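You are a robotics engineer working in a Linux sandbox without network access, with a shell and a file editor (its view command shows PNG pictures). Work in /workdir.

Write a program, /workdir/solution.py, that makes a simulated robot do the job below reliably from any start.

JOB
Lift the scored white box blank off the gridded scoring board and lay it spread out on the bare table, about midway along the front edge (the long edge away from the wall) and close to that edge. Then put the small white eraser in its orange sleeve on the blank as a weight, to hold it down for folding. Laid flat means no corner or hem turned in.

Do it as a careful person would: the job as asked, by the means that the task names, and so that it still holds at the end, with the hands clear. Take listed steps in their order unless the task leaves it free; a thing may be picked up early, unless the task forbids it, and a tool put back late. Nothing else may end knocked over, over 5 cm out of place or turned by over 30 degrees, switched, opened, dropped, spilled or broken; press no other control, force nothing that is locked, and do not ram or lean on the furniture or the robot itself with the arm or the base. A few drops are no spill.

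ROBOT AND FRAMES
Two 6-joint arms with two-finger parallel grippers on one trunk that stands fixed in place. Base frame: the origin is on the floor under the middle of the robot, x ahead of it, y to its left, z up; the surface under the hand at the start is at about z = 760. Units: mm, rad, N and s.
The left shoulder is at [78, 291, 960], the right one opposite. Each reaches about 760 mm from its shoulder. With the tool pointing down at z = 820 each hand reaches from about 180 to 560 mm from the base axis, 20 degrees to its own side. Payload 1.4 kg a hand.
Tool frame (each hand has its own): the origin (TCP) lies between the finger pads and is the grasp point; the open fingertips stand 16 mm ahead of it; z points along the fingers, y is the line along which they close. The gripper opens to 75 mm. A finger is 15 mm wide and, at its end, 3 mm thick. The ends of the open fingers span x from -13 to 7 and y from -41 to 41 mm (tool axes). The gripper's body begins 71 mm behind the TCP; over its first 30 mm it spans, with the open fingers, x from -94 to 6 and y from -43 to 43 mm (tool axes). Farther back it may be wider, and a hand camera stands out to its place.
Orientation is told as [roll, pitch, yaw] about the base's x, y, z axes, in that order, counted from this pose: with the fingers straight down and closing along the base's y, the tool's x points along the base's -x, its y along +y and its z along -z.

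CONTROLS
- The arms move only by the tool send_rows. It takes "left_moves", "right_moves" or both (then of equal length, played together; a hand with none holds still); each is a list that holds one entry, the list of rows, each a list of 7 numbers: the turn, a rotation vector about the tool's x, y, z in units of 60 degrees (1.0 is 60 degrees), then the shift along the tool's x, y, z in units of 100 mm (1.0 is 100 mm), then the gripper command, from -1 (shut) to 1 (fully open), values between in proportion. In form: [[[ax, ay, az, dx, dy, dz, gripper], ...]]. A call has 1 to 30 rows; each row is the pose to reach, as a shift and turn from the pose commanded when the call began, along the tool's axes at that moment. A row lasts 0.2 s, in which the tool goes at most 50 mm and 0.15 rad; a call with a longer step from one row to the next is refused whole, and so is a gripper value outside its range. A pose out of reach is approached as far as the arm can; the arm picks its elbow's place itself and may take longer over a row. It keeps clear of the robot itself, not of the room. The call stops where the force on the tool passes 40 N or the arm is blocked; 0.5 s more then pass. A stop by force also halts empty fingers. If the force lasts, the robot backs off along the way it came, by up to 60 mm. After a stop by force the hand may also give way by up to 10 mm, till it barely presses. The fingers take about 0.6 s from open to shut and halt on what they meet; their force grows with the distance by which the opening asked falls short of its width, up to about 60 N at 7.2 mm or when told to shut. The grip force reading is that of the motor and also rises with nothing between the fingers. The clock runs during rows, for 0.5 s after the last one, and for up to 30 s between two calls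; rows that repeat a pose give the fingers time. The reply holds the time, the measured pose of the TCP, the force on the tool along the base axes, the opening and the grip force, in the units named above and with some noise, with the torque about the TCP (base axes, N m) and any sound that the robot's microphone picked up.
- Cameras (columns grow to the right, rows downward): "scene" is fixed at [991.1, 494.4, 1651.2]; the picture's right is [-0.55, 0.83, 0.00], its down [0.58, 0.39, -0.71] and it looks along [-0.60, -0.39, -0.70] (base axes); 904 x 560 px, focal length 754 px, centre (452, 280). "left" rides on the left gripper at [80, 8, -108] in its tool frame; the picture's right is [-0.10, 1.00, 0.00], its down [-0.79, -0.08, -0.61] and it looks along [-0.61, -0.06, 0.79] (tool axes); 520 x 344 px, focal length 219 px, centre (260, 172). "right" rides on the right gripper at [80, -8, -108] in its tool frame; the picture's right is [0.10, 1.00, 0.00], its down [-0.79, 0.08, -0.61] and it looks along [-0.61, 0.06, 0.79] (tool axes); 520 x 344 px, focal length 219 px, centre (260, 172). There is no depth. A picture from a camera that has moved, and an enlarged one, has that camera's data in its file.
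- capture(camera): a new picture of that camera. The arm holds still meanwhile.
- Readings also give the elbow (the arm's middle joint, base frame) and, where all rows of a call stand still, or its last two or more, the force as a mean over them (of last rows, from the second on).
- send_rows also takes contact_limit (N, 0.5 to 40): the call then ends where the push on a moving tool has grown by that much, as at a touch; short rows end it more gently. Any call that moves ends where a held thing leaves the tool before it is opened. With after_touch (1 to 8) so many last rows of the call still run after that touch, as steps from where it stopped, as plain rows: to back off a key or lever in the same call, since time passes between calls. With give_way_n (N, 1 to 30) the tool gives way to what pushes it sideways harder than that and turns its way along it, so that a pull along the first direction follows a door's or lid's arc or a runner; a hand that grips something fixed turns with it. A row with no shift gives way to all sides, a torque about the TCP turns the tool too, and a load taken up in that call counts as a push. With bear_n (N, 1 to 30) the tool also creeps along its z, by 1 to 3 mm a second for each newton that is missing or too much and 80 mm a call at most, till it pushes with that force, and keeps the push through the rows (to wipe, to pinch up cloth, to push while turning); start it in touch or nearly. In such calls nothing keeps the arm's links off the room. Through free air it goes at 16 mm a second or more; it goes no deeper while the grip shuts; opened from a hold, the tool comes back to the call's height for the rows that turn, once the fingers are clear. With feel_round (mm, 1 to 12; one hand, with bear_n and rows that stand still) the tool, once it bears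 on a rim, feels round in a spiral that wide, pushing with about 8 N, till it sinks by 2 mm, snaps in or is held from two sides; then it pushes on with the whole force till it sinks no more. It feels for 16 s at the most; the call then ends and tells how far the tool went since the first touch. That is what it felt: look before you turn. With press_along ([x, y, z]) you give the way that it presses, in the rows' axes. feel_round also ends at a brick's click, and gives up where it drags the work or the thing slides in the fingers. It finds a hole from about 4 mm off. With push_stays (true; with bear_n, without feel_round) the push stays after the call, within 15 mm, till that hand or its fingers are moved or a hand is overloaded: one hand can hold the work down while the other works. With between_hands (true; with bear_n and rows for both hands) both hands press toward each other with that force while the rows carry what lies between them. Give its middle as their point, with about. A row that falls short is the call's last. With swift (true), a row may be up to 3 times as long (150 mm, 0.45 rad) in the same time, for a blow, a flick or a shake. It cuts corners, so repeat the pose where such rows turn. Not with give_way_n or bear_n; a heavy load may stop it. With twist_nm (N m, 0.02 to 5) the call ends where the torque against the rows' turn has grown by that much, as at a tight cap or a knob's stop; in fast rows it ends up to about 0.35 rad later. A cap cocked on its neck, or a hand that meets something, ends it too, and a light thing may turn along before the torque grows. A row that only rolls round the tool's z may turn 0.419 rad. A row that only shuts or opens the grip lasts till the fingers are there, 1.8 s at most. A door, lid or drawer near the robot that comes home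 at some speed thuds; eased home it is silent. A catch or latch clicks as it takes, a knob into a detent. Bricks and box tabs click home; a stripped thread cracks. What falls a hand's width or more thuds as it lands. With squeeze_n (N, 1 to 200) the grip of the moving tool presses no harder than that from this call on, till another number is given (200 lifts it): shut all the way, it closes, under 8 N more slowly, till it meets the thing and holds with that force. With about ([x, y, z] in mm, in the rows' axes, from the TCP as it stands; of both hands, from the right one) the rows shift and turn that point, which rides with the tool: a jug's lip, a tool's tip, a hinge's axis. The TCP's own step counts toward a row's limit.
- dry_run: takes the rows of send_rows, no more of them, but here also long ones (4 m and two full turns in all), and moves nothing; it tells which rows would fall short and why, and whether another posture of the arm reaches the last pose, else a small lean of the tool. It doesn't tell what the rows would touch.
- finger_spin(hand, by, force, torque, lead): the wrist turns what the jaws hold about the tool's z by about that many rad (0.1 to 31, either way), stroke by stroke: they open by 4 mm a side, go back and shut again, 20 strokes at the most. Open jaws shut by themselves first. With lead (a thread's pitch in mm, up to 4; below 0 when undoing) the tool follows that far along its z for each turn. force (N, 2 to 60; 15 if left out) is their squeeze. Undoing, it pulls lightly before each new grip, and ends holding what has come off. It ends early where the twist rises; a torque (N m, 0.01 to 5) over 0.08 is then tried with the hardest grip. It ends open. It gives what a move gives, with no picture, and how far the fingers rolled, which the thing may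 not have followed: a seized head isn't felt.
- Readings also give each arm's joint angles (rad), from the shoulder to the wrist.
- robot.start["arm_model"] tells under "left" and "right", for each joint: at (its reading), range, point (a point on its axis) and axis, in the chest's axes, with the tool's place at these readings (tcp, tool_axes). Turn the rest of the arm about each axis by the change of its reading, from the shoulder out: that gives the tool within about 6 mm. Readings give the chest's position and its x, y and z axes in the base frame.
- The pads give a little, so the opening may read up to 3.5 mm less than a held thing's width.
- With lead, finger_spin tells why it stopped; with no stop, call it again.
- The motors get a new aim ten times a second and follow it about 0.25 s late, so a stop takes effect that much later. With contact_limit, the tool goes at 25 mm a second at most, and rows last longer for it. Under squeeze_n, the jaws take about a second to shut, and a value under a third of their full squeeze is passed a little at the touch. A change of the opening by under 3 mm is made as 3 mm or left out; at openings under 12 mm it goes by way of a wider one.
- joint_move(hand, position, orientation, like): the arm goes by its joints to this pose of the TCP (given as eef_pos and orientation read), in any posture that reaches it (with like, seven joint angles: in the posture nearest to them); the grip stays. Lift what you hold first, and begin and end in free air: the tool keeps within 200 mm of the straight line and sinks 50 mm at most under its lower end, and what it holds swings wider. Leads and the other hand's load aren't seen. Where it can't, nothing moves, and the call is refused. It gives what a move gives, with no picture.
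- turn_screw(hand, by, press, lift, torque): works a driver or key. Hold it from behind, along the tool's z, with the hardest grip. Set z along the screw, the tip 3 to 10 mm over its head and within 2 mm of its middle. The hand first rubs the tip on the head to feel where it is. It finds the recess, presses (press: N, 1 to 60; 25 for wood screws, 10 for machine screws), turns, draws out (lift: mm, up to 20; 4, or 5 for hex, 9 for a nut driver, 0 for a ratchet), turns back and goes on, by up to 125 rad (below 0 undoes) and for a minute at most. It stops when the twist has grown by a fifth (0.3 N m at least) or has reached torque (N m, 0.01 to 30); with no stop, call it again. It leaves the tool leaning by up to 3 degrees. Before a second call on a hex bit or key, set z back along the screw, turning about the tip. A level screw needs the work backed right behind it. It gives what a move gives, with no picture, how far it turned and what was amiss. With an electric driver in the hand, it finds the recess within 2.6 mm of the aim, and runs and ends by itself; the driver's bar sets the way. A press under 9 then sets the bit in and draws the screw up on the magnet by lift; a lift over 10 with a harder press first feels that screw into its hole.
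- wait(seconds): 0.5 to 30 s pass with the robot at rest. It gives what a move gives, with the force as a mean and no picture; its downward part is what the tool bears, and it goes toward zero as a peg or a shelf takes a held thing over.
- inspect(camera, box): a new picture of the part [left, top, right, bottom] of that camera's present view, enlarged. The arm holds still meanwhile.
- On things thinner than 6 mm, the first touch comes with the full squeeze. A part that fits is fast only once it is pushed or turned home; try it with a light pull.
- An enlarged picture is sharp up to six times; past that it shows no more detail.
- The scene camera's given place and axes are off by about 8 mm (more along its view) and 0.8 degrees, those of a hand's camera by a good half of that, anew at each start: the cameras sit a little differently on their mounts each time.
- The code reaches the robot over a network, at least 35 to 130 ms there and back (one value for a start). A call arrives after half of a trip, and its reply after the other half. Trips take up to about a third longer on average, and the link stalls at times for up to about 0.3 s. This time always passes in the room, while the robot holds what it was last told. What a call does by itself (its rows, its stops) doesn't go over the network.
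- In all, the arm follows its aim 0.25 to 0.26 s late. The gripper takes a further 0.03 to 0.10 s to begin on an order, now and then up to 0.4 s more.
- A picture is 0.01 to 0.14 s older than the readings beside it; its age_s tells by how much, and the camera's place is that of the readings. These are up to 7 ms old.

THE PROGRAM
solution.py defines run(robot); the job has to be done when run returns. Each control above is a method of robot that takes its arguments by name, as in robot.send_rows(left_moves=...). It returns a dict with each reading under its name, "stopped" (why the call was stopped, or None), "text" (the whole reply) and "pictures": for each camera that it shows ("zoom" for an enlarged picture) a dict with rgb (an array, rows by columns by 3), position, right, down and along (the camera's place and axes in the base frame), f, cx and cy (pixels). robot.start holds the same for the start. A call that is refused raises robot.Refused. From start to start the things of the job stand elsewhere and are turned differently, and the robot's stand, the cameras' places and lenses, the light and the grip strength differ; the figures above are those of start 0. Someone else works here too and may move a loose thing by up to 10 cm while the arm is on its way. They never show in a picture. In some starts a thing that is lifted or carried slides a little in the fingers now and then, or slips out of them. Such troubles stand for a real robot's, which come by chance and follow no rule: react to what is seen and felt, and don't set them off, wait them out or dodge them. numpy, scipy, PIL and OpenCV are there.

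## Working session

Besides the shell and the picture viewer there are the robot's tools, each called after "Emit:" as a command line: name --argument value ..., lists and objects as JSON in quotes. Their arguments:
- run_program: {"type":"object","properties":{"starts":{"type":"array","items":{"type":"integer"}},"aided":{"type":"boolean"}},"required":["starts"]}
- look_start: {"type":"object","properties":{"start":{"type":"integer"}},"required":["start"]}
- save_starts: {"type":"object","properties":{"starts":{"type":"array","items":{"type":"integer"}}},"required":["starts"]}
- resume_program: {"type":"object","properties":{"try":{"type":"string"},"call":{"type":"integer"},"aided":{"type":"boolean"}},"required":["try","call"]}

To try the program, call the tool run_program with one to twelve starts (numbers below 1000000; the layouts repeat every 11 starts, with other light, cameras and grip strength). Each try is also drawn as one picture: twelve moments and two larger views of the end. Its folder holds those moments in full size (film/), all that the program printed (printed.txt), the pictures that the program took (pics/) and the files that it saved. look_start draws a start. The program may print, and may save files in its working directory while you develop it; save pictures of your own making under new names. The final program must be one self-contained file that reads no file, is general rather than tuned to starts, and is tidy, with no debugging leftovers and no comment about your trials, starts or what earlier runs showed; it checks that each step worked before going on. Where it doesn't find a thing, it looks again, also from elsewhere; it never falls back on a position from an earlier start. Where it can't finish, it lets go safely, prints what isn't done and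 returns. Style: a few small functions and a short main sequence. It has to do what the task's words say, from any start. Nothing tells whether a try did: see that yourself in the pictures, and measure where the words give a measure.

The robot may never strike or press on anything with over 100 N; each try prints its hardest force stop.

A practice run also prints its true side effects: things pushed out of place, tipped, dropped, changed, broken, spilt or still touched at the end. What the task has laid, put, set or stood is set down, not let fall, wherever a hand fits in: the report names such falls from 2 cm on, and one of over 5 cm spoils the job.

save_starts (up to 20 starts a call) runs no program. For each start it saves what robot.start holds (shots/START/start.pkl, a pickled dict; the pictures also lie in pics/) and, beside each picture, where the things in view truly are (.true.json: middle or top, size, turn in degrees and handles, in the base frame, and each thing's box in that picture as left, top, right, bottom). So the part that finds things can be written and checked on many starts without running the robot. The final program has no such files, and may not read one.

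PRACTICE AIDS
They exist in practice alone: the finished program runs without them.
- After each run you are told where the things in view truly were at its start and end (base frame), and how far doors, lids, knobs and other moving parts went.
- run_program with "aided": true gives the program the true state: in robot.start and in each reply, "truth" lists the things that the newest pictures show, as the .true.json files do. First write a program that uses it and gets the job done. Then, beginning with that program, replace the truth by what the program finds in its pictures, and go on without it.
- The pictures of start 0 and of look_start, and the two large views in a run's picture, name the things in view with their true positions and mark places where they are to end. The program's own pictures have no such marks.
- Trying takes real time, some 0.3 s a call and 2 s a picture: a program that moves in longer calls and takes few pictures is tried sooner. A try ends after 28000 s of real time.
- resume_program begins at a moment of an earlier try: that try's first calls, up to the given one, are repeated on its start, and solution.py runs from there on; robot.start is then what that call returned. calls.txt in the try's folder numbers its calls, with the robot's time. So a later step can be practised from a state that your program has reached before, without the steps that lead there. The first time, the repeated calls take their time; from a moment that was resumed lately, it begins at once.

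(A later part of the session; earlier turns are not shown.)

View /tmp/m0.png

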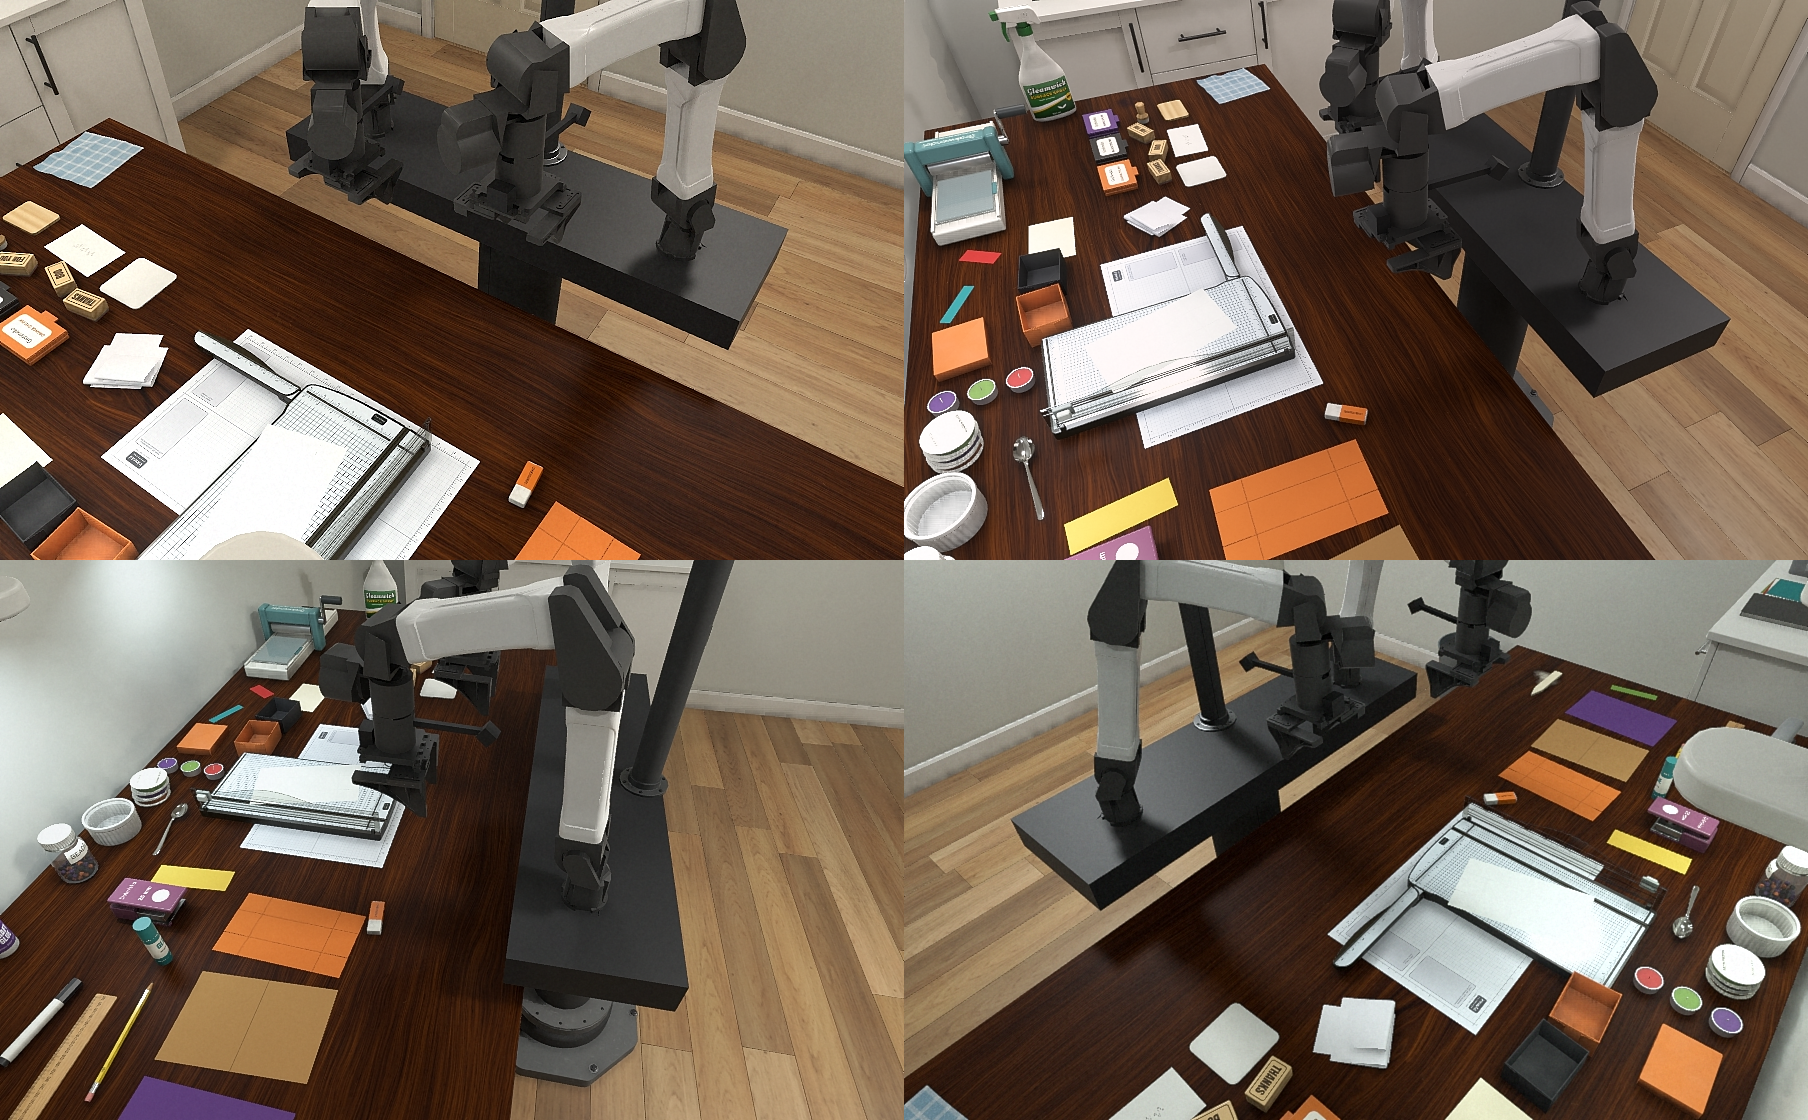

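View /tmp/m1.png

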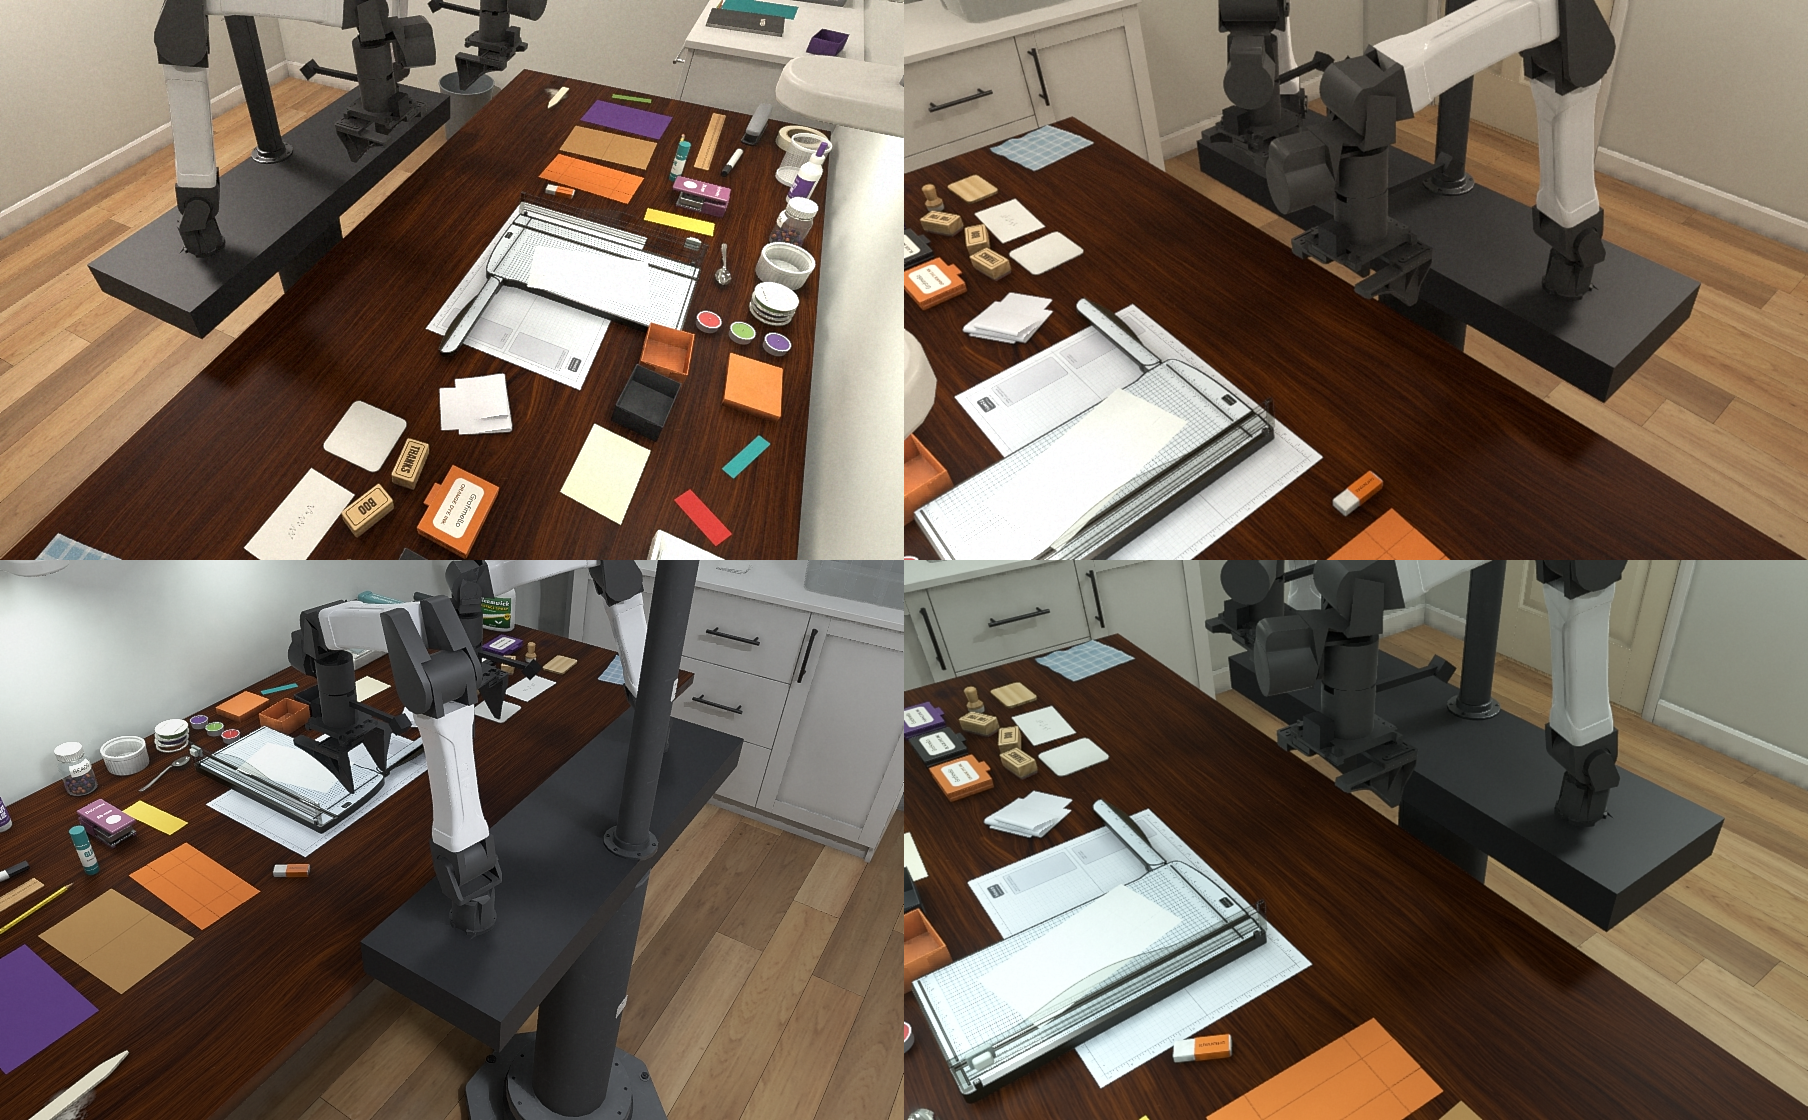

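View /tmp/m2.png

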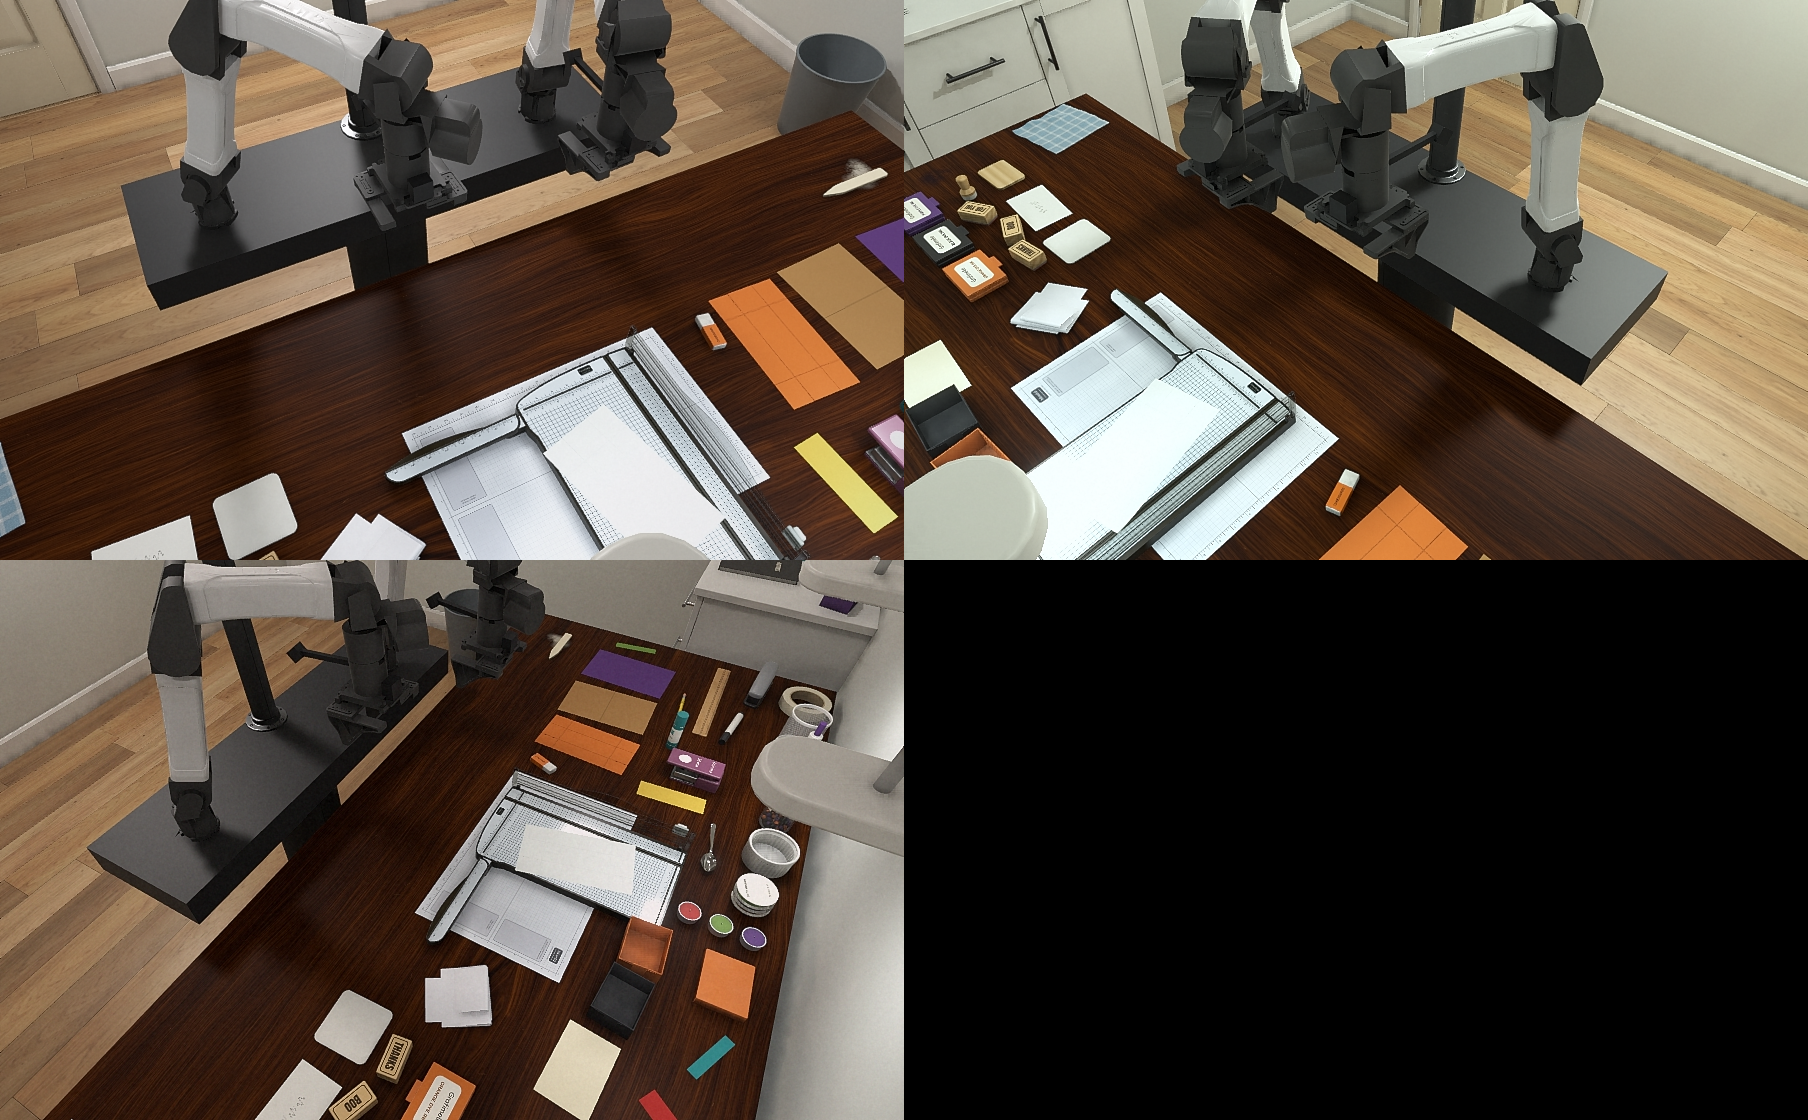

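```bash
cd /workdir; python3 -c "
import json,pickle,numpy as np
from PIL import Image
W=Image.new('RGB',(1800,1200))
for j,i in enumerate([1,2,3,6,7,8]):
    t=json.load(open(f'shots/{i}/pics/000_scene.true.json'))
    b=t['things'][0]['box']
    cx,cy=(b[0]+b[2])/2,(b[1]+b[3])/2
    r=max(b[2]-b[0],b[3]-b[1])*0.7
    im=Image.open(f'shots/{i}/pics/000_scene.png').crop((cx-r,cy-r,cx+r,cy+r)).resize((600,600),Image.LANCZOS)
    W.paste(im,((j%3)*600,(j//3)*600))
W.save('/tmp/m0.png')
"
```

```text
(no output)
```

View /tmp/m0.png

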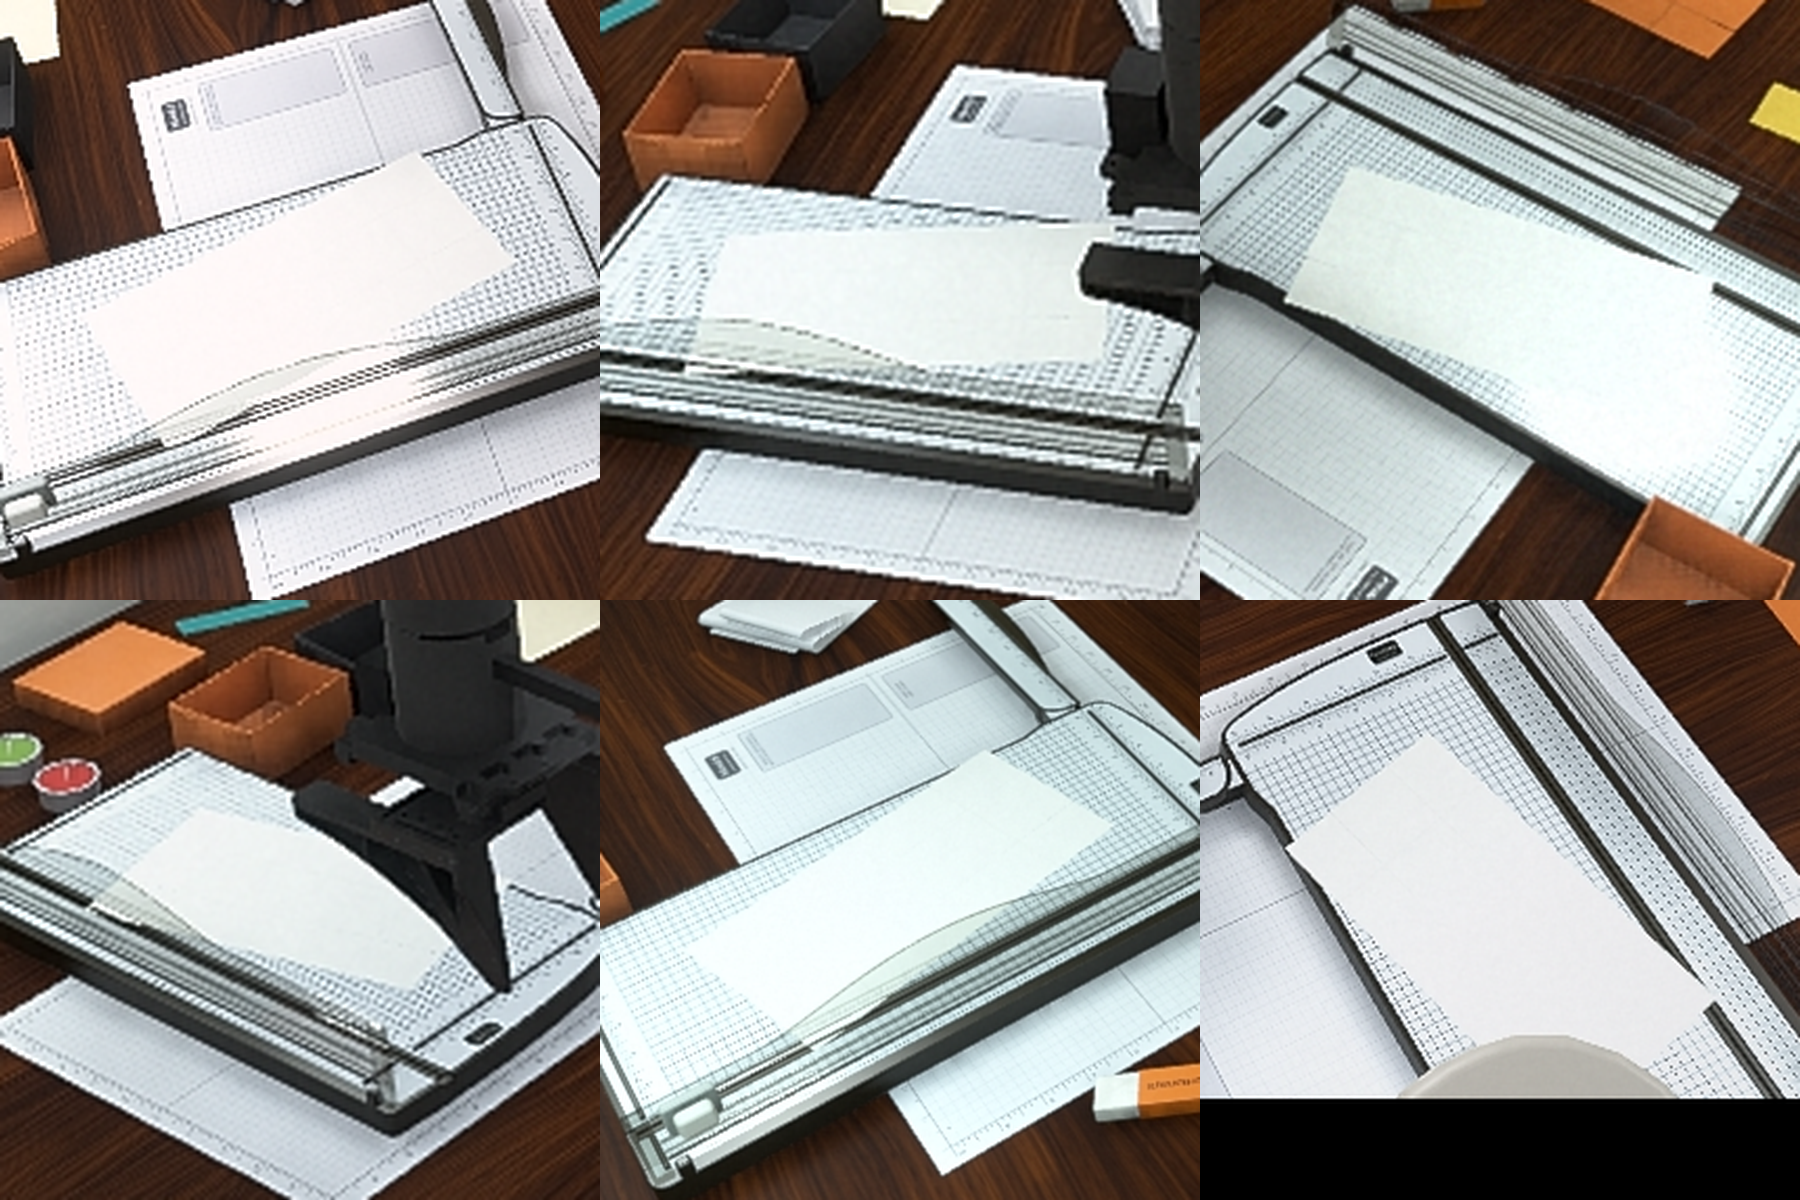

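```bash
mkdir -p /workdir/dev; cd /workdir/dev; cat > kin.py <<'E'
import numpy as np, pickle
from scipy.spatial.transform import Rotation as Rot
from scipy.optimize import least_squares
DOWN=np.diag([-1.,1,-1])
class Arm:
    def __init__(s,start,hand):
        m=start['arm_model'][hand]
        s.at=np.array(m['at']);s.rng=np.array(m['range']);s.pt=np.array(m['point']);s.ax=np.array(m['axis'])
        s.tcp=np.array(m['tcp']);s.R=np.array(m['tool_axes']).T
        s.c=np.array(start['chest position'])
    def fk(s,q,all=False):
        R=np.eye(3);t=np.zeros(3);pts=[]
        for i in range(7):
            pts.append(R@s.pt[i]+t+s.c)
            if i==2: continue
            r=Rot.from_rotvec(s.ax[i]/np.linalg.norm(s.ax[i])*(q[i]-s.at[i])).as_matrix()
            t=t+R@(s.pt[i]-r@s.pt[i]);R=R@r
        p=R@s.tcp+t+s.c
        if all: return p,R@s.R,np.array(pts)
        return p,R@s.R
    def ik(s,p,R,q0=None):
        idx=[0,1,3,4,5,6]
        q0=s.at if q0 is None else q0
        def f(x):
            q=np.zeros(7);q[idx]=x
            a,b=s.fk(q)
            return np.r_[a-p,200*Rot.from_matrix(b@R.T).as_rotvec()]
        r=least_squares(f,np.clip(q0[idx],s.rng[idx,0]+1e-3,s.rng[idx,1]-1e-3),bounds=(s.rng[idx,0],s.rng[idx,1]))
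        q=np.zeros(7);q[idx]=r.x
        return q,np.linalg.norm(r.fun)
def tool(az,dip,roll=0):
    """fingers point along azimuth az (deg), dipping dip deg below level; roll 0: closing line level, camera on the lower/near side"""
    a,d=np.radians([az,dip])
    z=np.array([np.cos(a)*np.cos(d),np.sin(a)*np.cos(d),-np.sin(d)])
    y=np.array([-np.sin(a),np.cos(a),0])
    R=np.c_[np.cross(y,z),y,z]
    return R@Rot.from_euler('z',roll,degrees=True).as_matrix()
E
python3 -c "
from kin import *
np.set_printoptions(precision=2,suppress=True,linewidth=150)
s=pickle.load(open('../shots/0/start.pkl','rb'))
R=Arm(s,'right');L=Arm(s,'left')
print(R.fk(R.at),tool(0,90))
for nm,A in(('L',L),('R',R)):
  for p in [(630,10,795),(680,20,795),(720,32,795)]:
    for dip in (90,75,60,45):
      az=np.degrees(np.arctan2(p[1]-A.pt[0][1],p[0]-60))
      for roll in (0,):
        q,e=A.ik(np.array(p),tool(az,dip,roll))
        print(nm,p,dip,roll,round(e,1),q)
print()
for p in [(660,-80,785),(700,-80,785),(560,-80,785)]:
  for az in (20,45,60,75,90,104):
    for roll in (90,-90):
        q,e=R.ik(np.array(p),tool(az,30,roll))
        print(p,az,roll,round(e,1),q)
"

```

```text
(array([ 318.7, -102. ,  971. ]), array([[-1.  , -0.  ,  0.01],
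       [-0.  ,  1.  , -0.  ],
       [-0.01, -0.  , -1.  ]])) [[-1.  0.  0.]
 [ 0.  1.  0.]
 [-0.  0. -1.]]
L (630, 10, 795) 90 0 96.7 [0.47 1.44 0.   0.24 1.09 1.57 0.  ]
L (630, 10, 795) 75 0 56.3 [0.47 1.45 0.   0.24 0.98 1.57 0.  ]
L (630, 10, 795) 60 0 16.2 [0.47 1.46 0.   0.24 0.86 1.57 0.  ]
L (630, 10, 795) 45 0 0.0 [0.47 1.14 0.   0.97 0.25 1.57 0.  ]
L (680, 20, 795) 90 0 122.4 [0.42 1.45 0.   0.24 0.98 1.57 0.  ]
L (680, 20, 795) 75 0 82.4 [0.42 1.46 0.   0.24 0.86 1.57 0.  ]
L (680, 20, 795) 60 0 42.9 [0.42 1.48 0.   0.24 0.74 1.57 0.  ]
L (680, 20, 795) 45 0 4.5 [0.42 1.51 0.   0.24 0.59 1.57 0.  ]
L (720, 32, 795) 90 0 142.9 [ 0.39  1.47  0.    0.24  0.89  1.57 -0.  ]
L (720, 32, 795) 75 0 103.2 [0.39 1.48 0.   0.24 0.77 1.57 0.  ]
L (720, 32, 795) 60 0 64.4 [0.39 1.5  0.   0.24 0.64 1.57 0.  ]
L (720, 32, 795) 45 0 27.0 [0.39 1.53 0.   0.24 0.49 1.57 0.  ]
R (630, 10, 795) 90 0 102.5 [0.5  1.44 0.   0.24 1.06 1.57 0.  ]
R (630, 10, 795) 75 0 62.2 [0.5  1.45 0.   0.24 0.95 1.57 0.  ]
R (630, 10, 795) 60 0 22.2 [0.5  1.46 0.   0.24 0.83 1.57 0.  ]
R (630, 10, 795) 45 0 0.0 [0.5  1.19 0.   0.87 0.3  1.57 0.  ]
R (680, 20, 795) 90 0 133.5 [0.48 1.46 0.   0.24 0.93 1.57 0.  ]
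R (680, 20, 795) 75 0 93.6 [0.48 1.47 0.   0.24 0.81 1.57 0.  ]
R (680, 20, 795) 60 0 54.5 [0.48 1.49 0.   0.24 0.69 1.57 0.  ]
R (680, 20, 795) 45 0 16.6 [0.48 1.52 0.   0.24 0.54 1.57 0.  ]
R (720, 32, 795) 90 0 160.0 [0.47 1.48 0.   0.24 0.82 1.57 0.  ]
R (720, 32, 795) 75 0 120.8 [0.47 1.49 0.   0.24 0.7  1.57 0.  ]
R (720, 32, 795) 60 0 82.7 [0.47 1.52 0.   0.24 0.57 1.57 0.  ]
R (720, 32, 795) 45 0 46.3 [0.47 1.55 0.   0.24 0.41 1.57 0.  ]

(660, -80, 785) 20 90 0.0 [ 0.26  1.09  0.    1.51 -0.5   1.5   1.53]
(660, -80, 785) 20 -90 0.0 [ 0.44  1.09  0.    1.5  -0.5   1.65 -1.52]
(660, -80, 785) 45 90 0.0 [ 0.16  1.21  0.    1.2  -0.22  1.04  1.23]
(660, -80, 785) 45 -90 0.0 [ 0.31  1.06  0.    1.54 -0.46  1.16 -1.82]
(660, -80, 785) 60 90 0.0 [0.13 1.4  0.   0.76 0.17 0.81 0.99]
(660, -80, 785) 60 -90 0.0 [ 0.24  1.1   0.    1.42 -0.25  0.89 -2.06]
(660, -80, 785) 75 90 20.9 [0.12 1.64 0.   0.24 0.57 0.67 0.77]
(660, -80, 785) 75 -90 38.5 [ 0.2   1.17  0.    1.34 -0.26  0.7  -2.06]
(660, -80, 785) 90 90 55.5 [0.12 1.63 0.   0.24 0.66 0.59 0.58]
(660, -80, 785) 90 -90 75.0 [ 0.17  1.28  0.    1.22 -0.31  0.46 -2.06]
(660, -80, 785) 104 90 88.9 [0.13 1.62 0.   0.24 0.77 0.55 0.38]
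(660, -80, 785) 104 -90 160.9 [0.01 1.59 0.   0.55 1.54 0.31 2.06]
(700, -80, 785) 20 90 0.0 [ 0.24  1.21  0.    1.23 -0.34  1.48  1.52]
(700, -80, 785) 20 -90 0.0 [ 0.41  1.2   0.    1.24 -0.35  1.62 -1.54]
(700, -80, 785) 45 90 0.0 [0.15 1.41 0.   0.77 0.01 1.03 1.22]
(700, -80, 785) 45 -90 0.0 [ 0.29  1.18  0.    1.27 -0.3   1.14 -1.84]
(700, -80, 785) 60 90 15.4 [0.12 1.66 0.   0.24 0.37 0.84 1.03]
(700, -80, 785) 60 -90 1.6 [ 0.22  1.24  0.    1.12 -0.08  0.88 -2.06]
(700, -80, 785) 75 90 46.9 [0.11 1.65 0.   0.24 0.43 0.71 0.87]
(700, -80, 785) 75 -90 40.2 [ 0.19  1.32  0.    1.02 -0.08  0.68 -2.06]
(700, -80, 785) 90 90 80.3 [0.11 1.65 0.   0.24 0.51 0.62 0.68]
(700, -80, 785) 90 -90 76.3 [ 0.16  1.46  0.    0.83 -0.1   0.45 -2.06]
(700, -80, 785) 104 90 112.7 [0.12 1.63 0.   0.24 0.61 0.56 0.49]
(700, -80, 785) 104 -90 188.2 [-0.01  1.62  0.    0.46  1.54  0.3   2.06]
(560, -80, 785) 20 90 0.0 [ 0.33  0.87  0.    2.04 -0.82  1.55  1.56]
(560, -80, 785) 20 -90 0.0 [ 0.55  0.88  0.    2.   -0.78  1.74 -1.47]
(560, -80, 785) 45 90 0.0 [ 0.2   0.93  0.    1.84 -0.59  1.07  1.25]
(560, -80, 785) 45 -90 0.0 [ 0.39  0.86  0.    2.06 -0.78  1.23 -1.78]
(560, -80, 785) 60 90 0.0 [ 0.16  1.01  0.    1.61 -0.31  0.83  1.02]
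(560, -80, 785) 60 -90 0.0 [ 0.29  0.86  0.    1.98 -0.61  0.94 -2.01]
(560, -80, 785) 75 90 0.0 [0.14 1.14 0.   1.27 0.14 0.65 0.7 ]
(560, -80, 785) 75 -90 32.8 [ 0.25  0.92  0.    1.92 -0.58  0.73 -2.06]
(560, -80, 785) 90 90 0.0 [0.14 1.49 0.   0.49 0.93 0.54 0.27]
(560, -80, 785) 90 -90 70.6 [ 0.22  1.01  0.    1.84 -0.65  0.51 -2.06]
(560, -80, 785) 104 90 32.6 [0.15 1.6  0.   0.24 1.19 0.53 0.05]
(560, -80, 785) 104 -90 105.7 [0.04 1.48 0.   0.83 1.54 0.33 2.06]
```

```bash
cd /workdir/dev; cat > lib0.py <<'E'
import numpy as np, pickle, json, cv2
from scipy.spatial.transform import Rotation as Rot
np.set_printoptions(precision=2,suppress=True,linewidth=160)
DOWN=np.diag([-1.,1,-1])
def tool(az,dip,roll=0):
    a,d=np.radians([az,dip])
    z=np.array([np.cos(a)*np.cos(d),np.sin(a)*np.cos(d),-np.sin(d)])
    y=np.array([-np.sin(a),np.cos(a),0])
    return np.c_[np.cross(y,z),y,z]@Rot.from_euler('z',roll,degrees=True).as_matrix()
class Hand:
    def __init__(s,robot,name):
        s.robot=robot;s.name=name;s.grip=1.0;s.read(robot.start)
    def read(s,r):
        s.last=r
        s.p=np.array(r[s.name+'_eef_pos']);s.R=Rot.from_euler('xyz',r[s.name+'_orientation']).as_matrix()@DOWN
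        s.F=np.array(r[s.name+'_ft_force']);s.w=r[s.name+'_grip_width']
        return r
    def log(s,tag=''):
        r=s.last
        print(tag,s.name,'t',r['time'],'p',s.p,'z',s.R[:,2],'F',s.F,'w',s.w,r[s.name+'_grasp_force'],'stop',r['stopped'])
    def move(s,p=None,R=None,grip=None,step=30,hold=0,**kw):
        p=s.p if p is None else np.array(p,float);R=s.R if R is None else R
        if grip is not None: s.grip=grip
        d=s.R.T@(p-s.p);w=Rot.from_matrix(s.R.T@R).as_rotvec()
        n=int(min(30-hold,max(1,np.ceil(np.linalg.norm(d)/step),np.ceil(np.linalg.norm(w)/0.13))))
        rows=[[*(w*k/n/(np.pi/3)),*(d*k/n/100),s.grip] for k in list(range(1,n+1))+[n]*hold]
        rows=[[float(v) for v in r] for r in rows]
        return s.read(s.robot.send_rows(**{s.name+'_moves':[rows]},**kw))
    def by(s,d,**kw): return s.move(s.p+np.array(d),**kw)
    def jump(s,p,R):
        return s.read(s.robot.joint_move(hand=s.name,position=[float(v) for v in p],orientation=[float(v) for v in Rot.from_matrix(R@DOWN).as_euler('xyz')]))
def truth(r,name):
    t=r.get('truth')
    if isinstance(t,dict): t=t.get('things',t)
    for th in t or []:
        if th['name']==name: return th
E
cat > e1.py <<'E'
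def run(robot):
    R=Hand(robot,'right');L=Hand(robot,'left')
    print(robot.start['truth'])
    r=robot.inspect(camera='scene',box=[420,80,640,260]);print(r['text'],r['pictures'].keys(),{k:v for k,v in r['pictures']['zoom'].items() if k!='rgb'},r['pictures']['zoom']['rgb'].shape)
    r=R.move([560,-60,930],tool(25,40));print(r['text'],r['pictures'].keys(),r.keys());R.log()
    r=robot.capture(camera='right');print(r['text'])
    r=R.move([560,-60,930],tool(25,40));R.log()
    r=R.move([560,-60,930],tool(25,40));R.log()
    r=robot.dry_run(right_moves=[[[0,0,0,0,0,3,1]]]);print(r)
    r=R.move([560,-60,960],tool(25,15));R.log()
    r=robot.capture(camera='right')
    r=robot.inspect(camera='right',box=[130,0,390,172])
    r=robot.inspect(camera='right',box=[130,100,390,272])
    r=R.move([560,-100,930],tool(35,30,90));R.log()
    robot.capture(camera='scene')
    robot.capture(camera='right')
    r=R.move(grip=-1,hold=3);R.log()
    robot.capture(camera='right')
    robot.inspect(camera='scene',box=[100,100,400,400])
E
cat lib0.py e1.py > ../solution.py
```

```text
(no output)
```

Emit:
run_program --starts '[0]' --aided true

```text
start 0: the program ran to its end; ended at 11 s after 16 calls; force stops 0; side effects: none; picture: runs/002_start0/film.png
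truly, at the start (base frame, mm): white box blank middle [720.0, 32.0, 779.0], its own corners [[600.0, 64.0, 779.0], [630.0, -52.0, 779.0], [839.0, 0.0, 779.0], [810.0, 117.0, 779.0]], 100% lying open; table front strip top [355.0, 0.0, 760.0], turned -90.0 degrees; eraser middle [507.0, 287.0, 766.0], turned 5.0 degrees; swing-out ruler middle [569.0, -162.0, 773.0], turned to 0.0 degrees (shut 88.0, open 0.0); grid sheet middle [648.0, 1.0, 760.0], its own corners [[508.0, 217.0, 760.0], [508.0, -215.0, 760.0], [788.0, -215.0, 760.0], [788.0, 217.0, 760.0]], 100% lying open; folded paper slip middle [667.0, -301.0, 769.0], its own corners [[624.0, -282.0, 762.0], [659.0, -348.0, 762.0], [661.0, -347.0, 763.0], [626.0, -281.0, 763.0]], 52% lying open; pulpboard coaster middle [535.0, -440.0, 761.0], turned -88.0 degrees
truly, at the end (base frame, mm): white box blank middle [720.0, 32.0, 779.0], its own corners [[600.0, 64.0, 779.0], [630.0, -52.0, 779.0], [839.0, 0.0, 779.0], [810.0, 117.0, 779.0]], 100% lying open; table front strip top [355.0, 0.0, 760.0], turned -90.0 degrees; eraser middle [507.0, 287.0, 766.0], turned 5.0 degrees; swing-out ruler middle [569.0, -162.0, 773.0], turned to 0.0 degrees (shut 88.0, open 0.0); grid sheet middle [648.0, 1.0, 760.0], its own corners [[508.0, 217.0, 760.0], [508.0, -215.0, 760.0], [788.0, -215.0, 760.0], [788.0, 217.0, 760.0]], 100% lying open; scoring board middle [716.0, 33.0, 774.0], turned -90.0 degrees; folded paper slip middle [667.0, -301.0, 769.0], its own corners [[624.0, -282.0, 762.0], [659.0, -348.0, 762.0], [661.0, -347.0, 763.0], [626.0, -281.0, 763.0]], 52% lying open; folded scrap paper middle [663.0, -312.0, 763.0], its own corners [[604.0, -289.0, 760.0], [656.0, -375.0, 760.0], [656.0, -374.0, 761.0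], [605.0, -289.0, 761.0]], 51% lying open; paper offcut middle [655.0, -321.0, 760.0], its own corners [[591.0, -316.0, 760.0], [629.0, -380.0, 760.0], [719.0, -326.0, 760.0], [681.0, -262.0, 760.0]], 100% lying open; clear guide rail middle [717.0, 148.0, 813.0], turned to 91.0 degrees (shut 0.0, open 92.0); gift box middle [890.0, -100.0, 780.0], turned -86.0 degrees; gift box middle [885.0, -205.0, 780.0], turned -95.0 degrees; pulpboard coaster middle [535.0, -440.0, 761.0], turned -88.0 degrees; rubber stamp middle [622.0, -455.0, 773.0], turned -81.0 degrees; scoring slider middle [874.0, 153.0, 822.0], slid to 0.0 (shut 0.0, open 305.0); cream card panel middle [865.0, -330.0, 760.0], its own corners [[827.0, -265.0, 760.0], [818.0, -390.0, 760.0], [903.0, -395.0, 760.0], [912.0, -271.0, 760.0]], 100% lying open
truly, parts that move: swing-out ruler turns from 88 (shut) to 0 (open) degrees: 0 at the start, 0 to 0 on the way, 0 at the end; clear guide rail turns from 0 (shut) to 92 (open) degrees: 91 at the start, 91 to 91 on the way, 91 at the end; scoring slider slides from 0 (shut) to 305 (open) mm: 0 at the start, 0 to 0 on the way, 0 at the end; scoring button slides from 0 (shut) to 2 (open) mm: -0 at the start, -0 to -0 on the way, -0 at the end
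 'centre': [716.0, 33.0, 774.0], 'size': [240.0, 377.0, 28.0], 'yaw': -90.0, 'tilt': 0, 'foot_top_z': [760.0, 788.0]}, {'name': 'clear guide rail', 'centre': [717.0, 148.0, 813.0], 'handles': [[739.0, 150.0, 847.0]], 'moves': 'turns', 'axis': [-1.0, 0.0, 0.0], 'pivot': [559.0, 150.0, 784.0], 'now': 91.0, 'shut_open': [0.0, 92.0]}, {'name': 'folded paper slip', 'centre': [667.0, -301.0, 769.0], 'corners': [[710.0, -321.0, 774.0], [675.0, -255.0, 774.0], [624.0, -282.0, 762.0], [659.0, -348.0, 762.0]], 'top_z': 778.0, 'own_corners': [[624.0, -282.0, 762.0], [659.0, -348.0, 762.0], [661.0, -347.0, 763.0], [626.0, -281.0, 763.0]], 'lies_open': 0.52}, {'name': 'folded scrap paper', 'centre': [663.0, -312.0, 763.0], 'corners': [[722.0, -335.0, 765.0], [671.0, -249.0, 765.0], [604.0, -289.0, 760.0], [656.0, -375.0, 760.0]], 'top_z': 769.0, 'own_corners': [[604.0, -289.0, 760.0], [656.0, -375.0, 760.0], [656.0, -374.0, 761.0], [605.0, -289.0, 761.0]], 'lies_open': 0.51}, {'name': 'paper offcut', 'centre': [655.0, -321.0, 760.0], 'corners': [[719.0, -326.0, 760.0], [681.0, -262.0, 760.0], [591.0, -316.0, 760.0], [629.0, -380.0, 760.0]], 'top_z': 760.0, 'own_corners': [[591.0, -316.0, 760.0], [629.0, -380.0, 760.0], [719.0, -326.0, 760.0], [681.0, -262.0, 760.0]], 'lies_open': 1.0}, {'name': 'gift box', 'centre': [890.0, -100.0, 780.0], 'size': [90.0, 70.0, 40.0], 'yaw': -86.0, 'tilt': 0, 'foot_top_z': [760.0, 800.0]}, {'name': 'gift box', 'centre': [885.0, -205.0, 780.0], 'size': [90.0, 70.0, 40.0], 'yaw': -95.0, 'tilt': 0, 'foot_top_z': [760.0, 800.0]}, {'name': 'scoring slider', 'centre': [874.0, 153.0, 822.0], 'handles': [[874.0, 157.0, 822.0]], 'moves': 'slides', 'axis': [-1.0, 0.0, 0.0], 'now': 0.0, 'shut_open': [0.0, 305.0]}, {'name': 'pulpboard coaster', 'centre': [535.0,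 -440.0, 761.0], 'size': [93.0, 93.0, 2.0], 'yaw': -88.0, 'tilt': 0, 'foot_top_z': [760.0, 762.0]}, {'name': 'red tea light', 'centre': [940.0, 20.0, 768.0], 'size': [39.0, 39.0, 16.0], 'yaw': -90.0, 'tilt': 0, 'foot_top_z': [760.0, 776.0]}, {'name': 'rubber stamp', 'centre': [622.0, -455.0, 773.0], 'size': [60.0, 32.0, 27.0], 'yaw': -81.0, 'tilt': 0, 'foot_top_z': [760.0, 787.0]}], 'pictures': {}}
 right t 5.8 p [561.  -60.3 947. ] z [ 0.87  0.41 -0.28] F [ 4.7  3.2 -0.6] w 75.1 0.0 stop None
 right t 9.0 p [ 559.9 -100.5  941.4] z [ 0.73  0.49 -0.48] F [-2.4  0.6  1.8] w 75.1 0.0 stop None
 right t 11.1 p [ 560.  -100.3  941.2] z [ 0.73  0.49 -0.48] F [-1.8  0.3  1.7] w 0.0 44.8 stop None
```

```bash
cd /workdir/runs/002_start0; ls -R . | head -60; cut -c1-700 printed.txt; cat calls.txt | cut -c1-200
```

```text
.:
calls.txt
film
film.png
pics
printed.txt
solution.py

./film:
00_0s.png
01_0s.png
02_6s.png
03_6s.png
04_6s.png
05_6s.png
06_9s.png
07_9s.png
08_9s.png
09_9s.png
10_11s.png
11_11s.png

./pics:
000_left.json
000_left.png
000_right.json
000_right.png
000_scene.json
000_scene.png
001_zoom.json
001_zoom.png
003_right.json
003_right.png
009_right.json
009_right.png
010_zoom.json
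010_zoom.png
011_zoom.json
011_zoom.png
013_scene.json
013_scene.png
014_right.json
014_right.png
016_right.json
016_right.png
017_zoom.json
017_zoom.png
[{'name': 'white box blank', 'centre': [720.0, 32.0, 779.0], 'corners': [[839.0, 0.0, 779.0], [810.0, 117.0, 779.0], [600.0, 64.0, 779.0], [630.0, -52.0, 779.0]], 'top_z': 780.0, 'own_corners': [[600.0, 64.0, 779.0], [630.0, -52.0, 779.0], [839.0, 0.0, 779.0], [810.0, 117.0, 779.0]], 'lies_open': 1.0}, {'name': 'table front strip', 'top': [355.0, 0.0, 760.0], 'size': [1100.0, 240.0], 'yaw': -90.0}, {'name': 'eraser', 'centre': [507.0, 287.0, 766.0], 'size': [62.0, 22.0, 12.0], 'yaw': 5.0, 'tilt': 0, 'foot_top_z': [760.0, 772.0]}, {'name': 'swing-out ruler', 'centre': [569.0, -162.0, 773.0], 'handles': [[570.0, -208.0, 773.0]], 'moves': 'turns', 'axis': [0.0, 0.0, 1.0], 'pivot': [571.0, -75.0
3.11 times; it has an f, cx and cy of its own dict_keys(['zoom']) {'position': array([ 991.1,  494.4, 1651.2]), 'right': array([-0.55,  0.83,  0.  ]), 'down': array([ 0.58,  0.39, -0.71]), 'along': array([-0.6 , -0.39, -0.7 ]), 'f': 2346.8, 'cx': 209.3, 'cy': 622.2, 'age_s': 0.077} (560, 904, 3)
time: 2.5
left_eef_pos: [295.0, 156.1, 1006.6]
left_orientation: [-0.007, -0.002, 0.002]
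left_ft_force: [0.5, -0.6, 0.0]
left_torque: [0.03, -0.03, 0.03]
left_grip_width: 75.1
left_grasp_force: 0.1
left_joint angles: [0.473, 0.159, 0.0, 1.546, 1.431, 1.564, 0.475]
left_elbow: [114.9, 272.1, 1221.0]
right_eef_pos: [559.8, -58.4, 937.0]
right_orientation: [0.0, -0.88, 0.429]
right_ft_force: [-4.2, -1.3, 0.7]
right_torque: [-0.01, 0.04, -0.04]
right_grip_width: 75.1
right_grasp_force: 0.1
right_joint angles: [0.456, 0.532, 0.0, 1.534, 0.195, 1.59, 0.016]
right_elbow: [198.0, -231.9, 1187.0]
right joints allow a turn about the tool's z of: [2.094, -2.094]
chest position: [0.1, -0.0, 959.9]
chest axes: [[1.0, 0.0, 0.0], [0.0, 1.0, 0.0], [0.0, 0.0, 1.0]] dict_keys([]) dict_keys(['stopped', 'text', 'time', 'left_eef_pos', 'left_orientation', 'left_ft_force', 'left_torque', 'left_grip_width', 'left_grasp_force', 'left_joint angles', 'left_elbow', 'right_eef_pos', 'right_orientation', 'right_ft_force', 'right_torque', 'right_grip_width', 'right_grasp_force', 'right_joint angles', 'right_elbow', "right joints allow a turn about the tool's z of", 'chest position', 'chest axes', 'truth', 'pictures'])
 right t 2.5 p [559.8 -58.4 937. ] z [ 0.7   0.32 -0.64] F [-4.2 -1.3  0.7] w 75.1 0.1 stop None
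taken
 right t 3.5 p [560.2 -59.8 930. ] z [ 0.69  0.33 -0.64] F [-1.8 -0.9  1.8] w 75.1 0.1 stop None
 right t 4.4 p [560.2 -60.1 930. ] z [ 0.69  0.33 -0.64] F [0.4 0.4 2.1] w 75.1 0.0 stop None
{'stopped': None, 'text': 'right hand would fall short: row 1 (row 1: the arm is stretched; short by 121.0 mm and 0.0 rad; no clear posture reaches the last pose from here)', 'right hand would fall short': 'row 1 (row 1: the arm is stretched; short by 121.0 mm and 0.0 rad; no clear posture reaches the last pose from here)', 'truth': [{'name': 'white box blank', 'centre': [720.0, 32.0, 779.0], 'corners': [[839.0, 0.0, 779.0], [810.0, 117.0, 779.0], [600.0, 64.0, 779.0], [630.0, -52.0, 779.0]], 'top_z': 780.0, 'own_corners': [[600.0, 64.0, 779.0], [630.0, -52.0, 779.0], [839.0, 0.0, 779.0], [810.0, 117.0, 779.0]], 'lies_open': 1.0}, {'name': 'table front strip', 'top': [355.0, 0.0, 760.0], 'si
 right t 5.8 p [561.  -60.3 947. ] z [ 0.87  0.41 -0.28] F [ 4.7  3.2 -0.6] w 75.1 0.0 stop None
 right t 9.0 p [ 559.9 -100.5  941.4] z [ 0.73  0.49 -0.48] F [-2.4  0.6  1.8] w 75.1 0.0 stop None
 right t 11.1 p [ 560.  -100.3  941.2] z [ 0.73  0.49 -0.48] F [-1.8  0.3  1.7] w 0.0 44.8 stop None
1 0.1 s inspect
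2 2.5 s send_rows
3 2.6 s capture
4 3.5 s send_rows
5 4.4 s send_rows
6 4.4 s dry_run
7 5.8 s send_rows
8 5.9 s capture
9 5.9 s inspect
10 6.0 s inspect
11 9.0 s send_rows
12 9.1 s capture
13 9.1 s capture
14 11.1 s send_rows
15 11.2 s capture
16 11.3 s inspect
```

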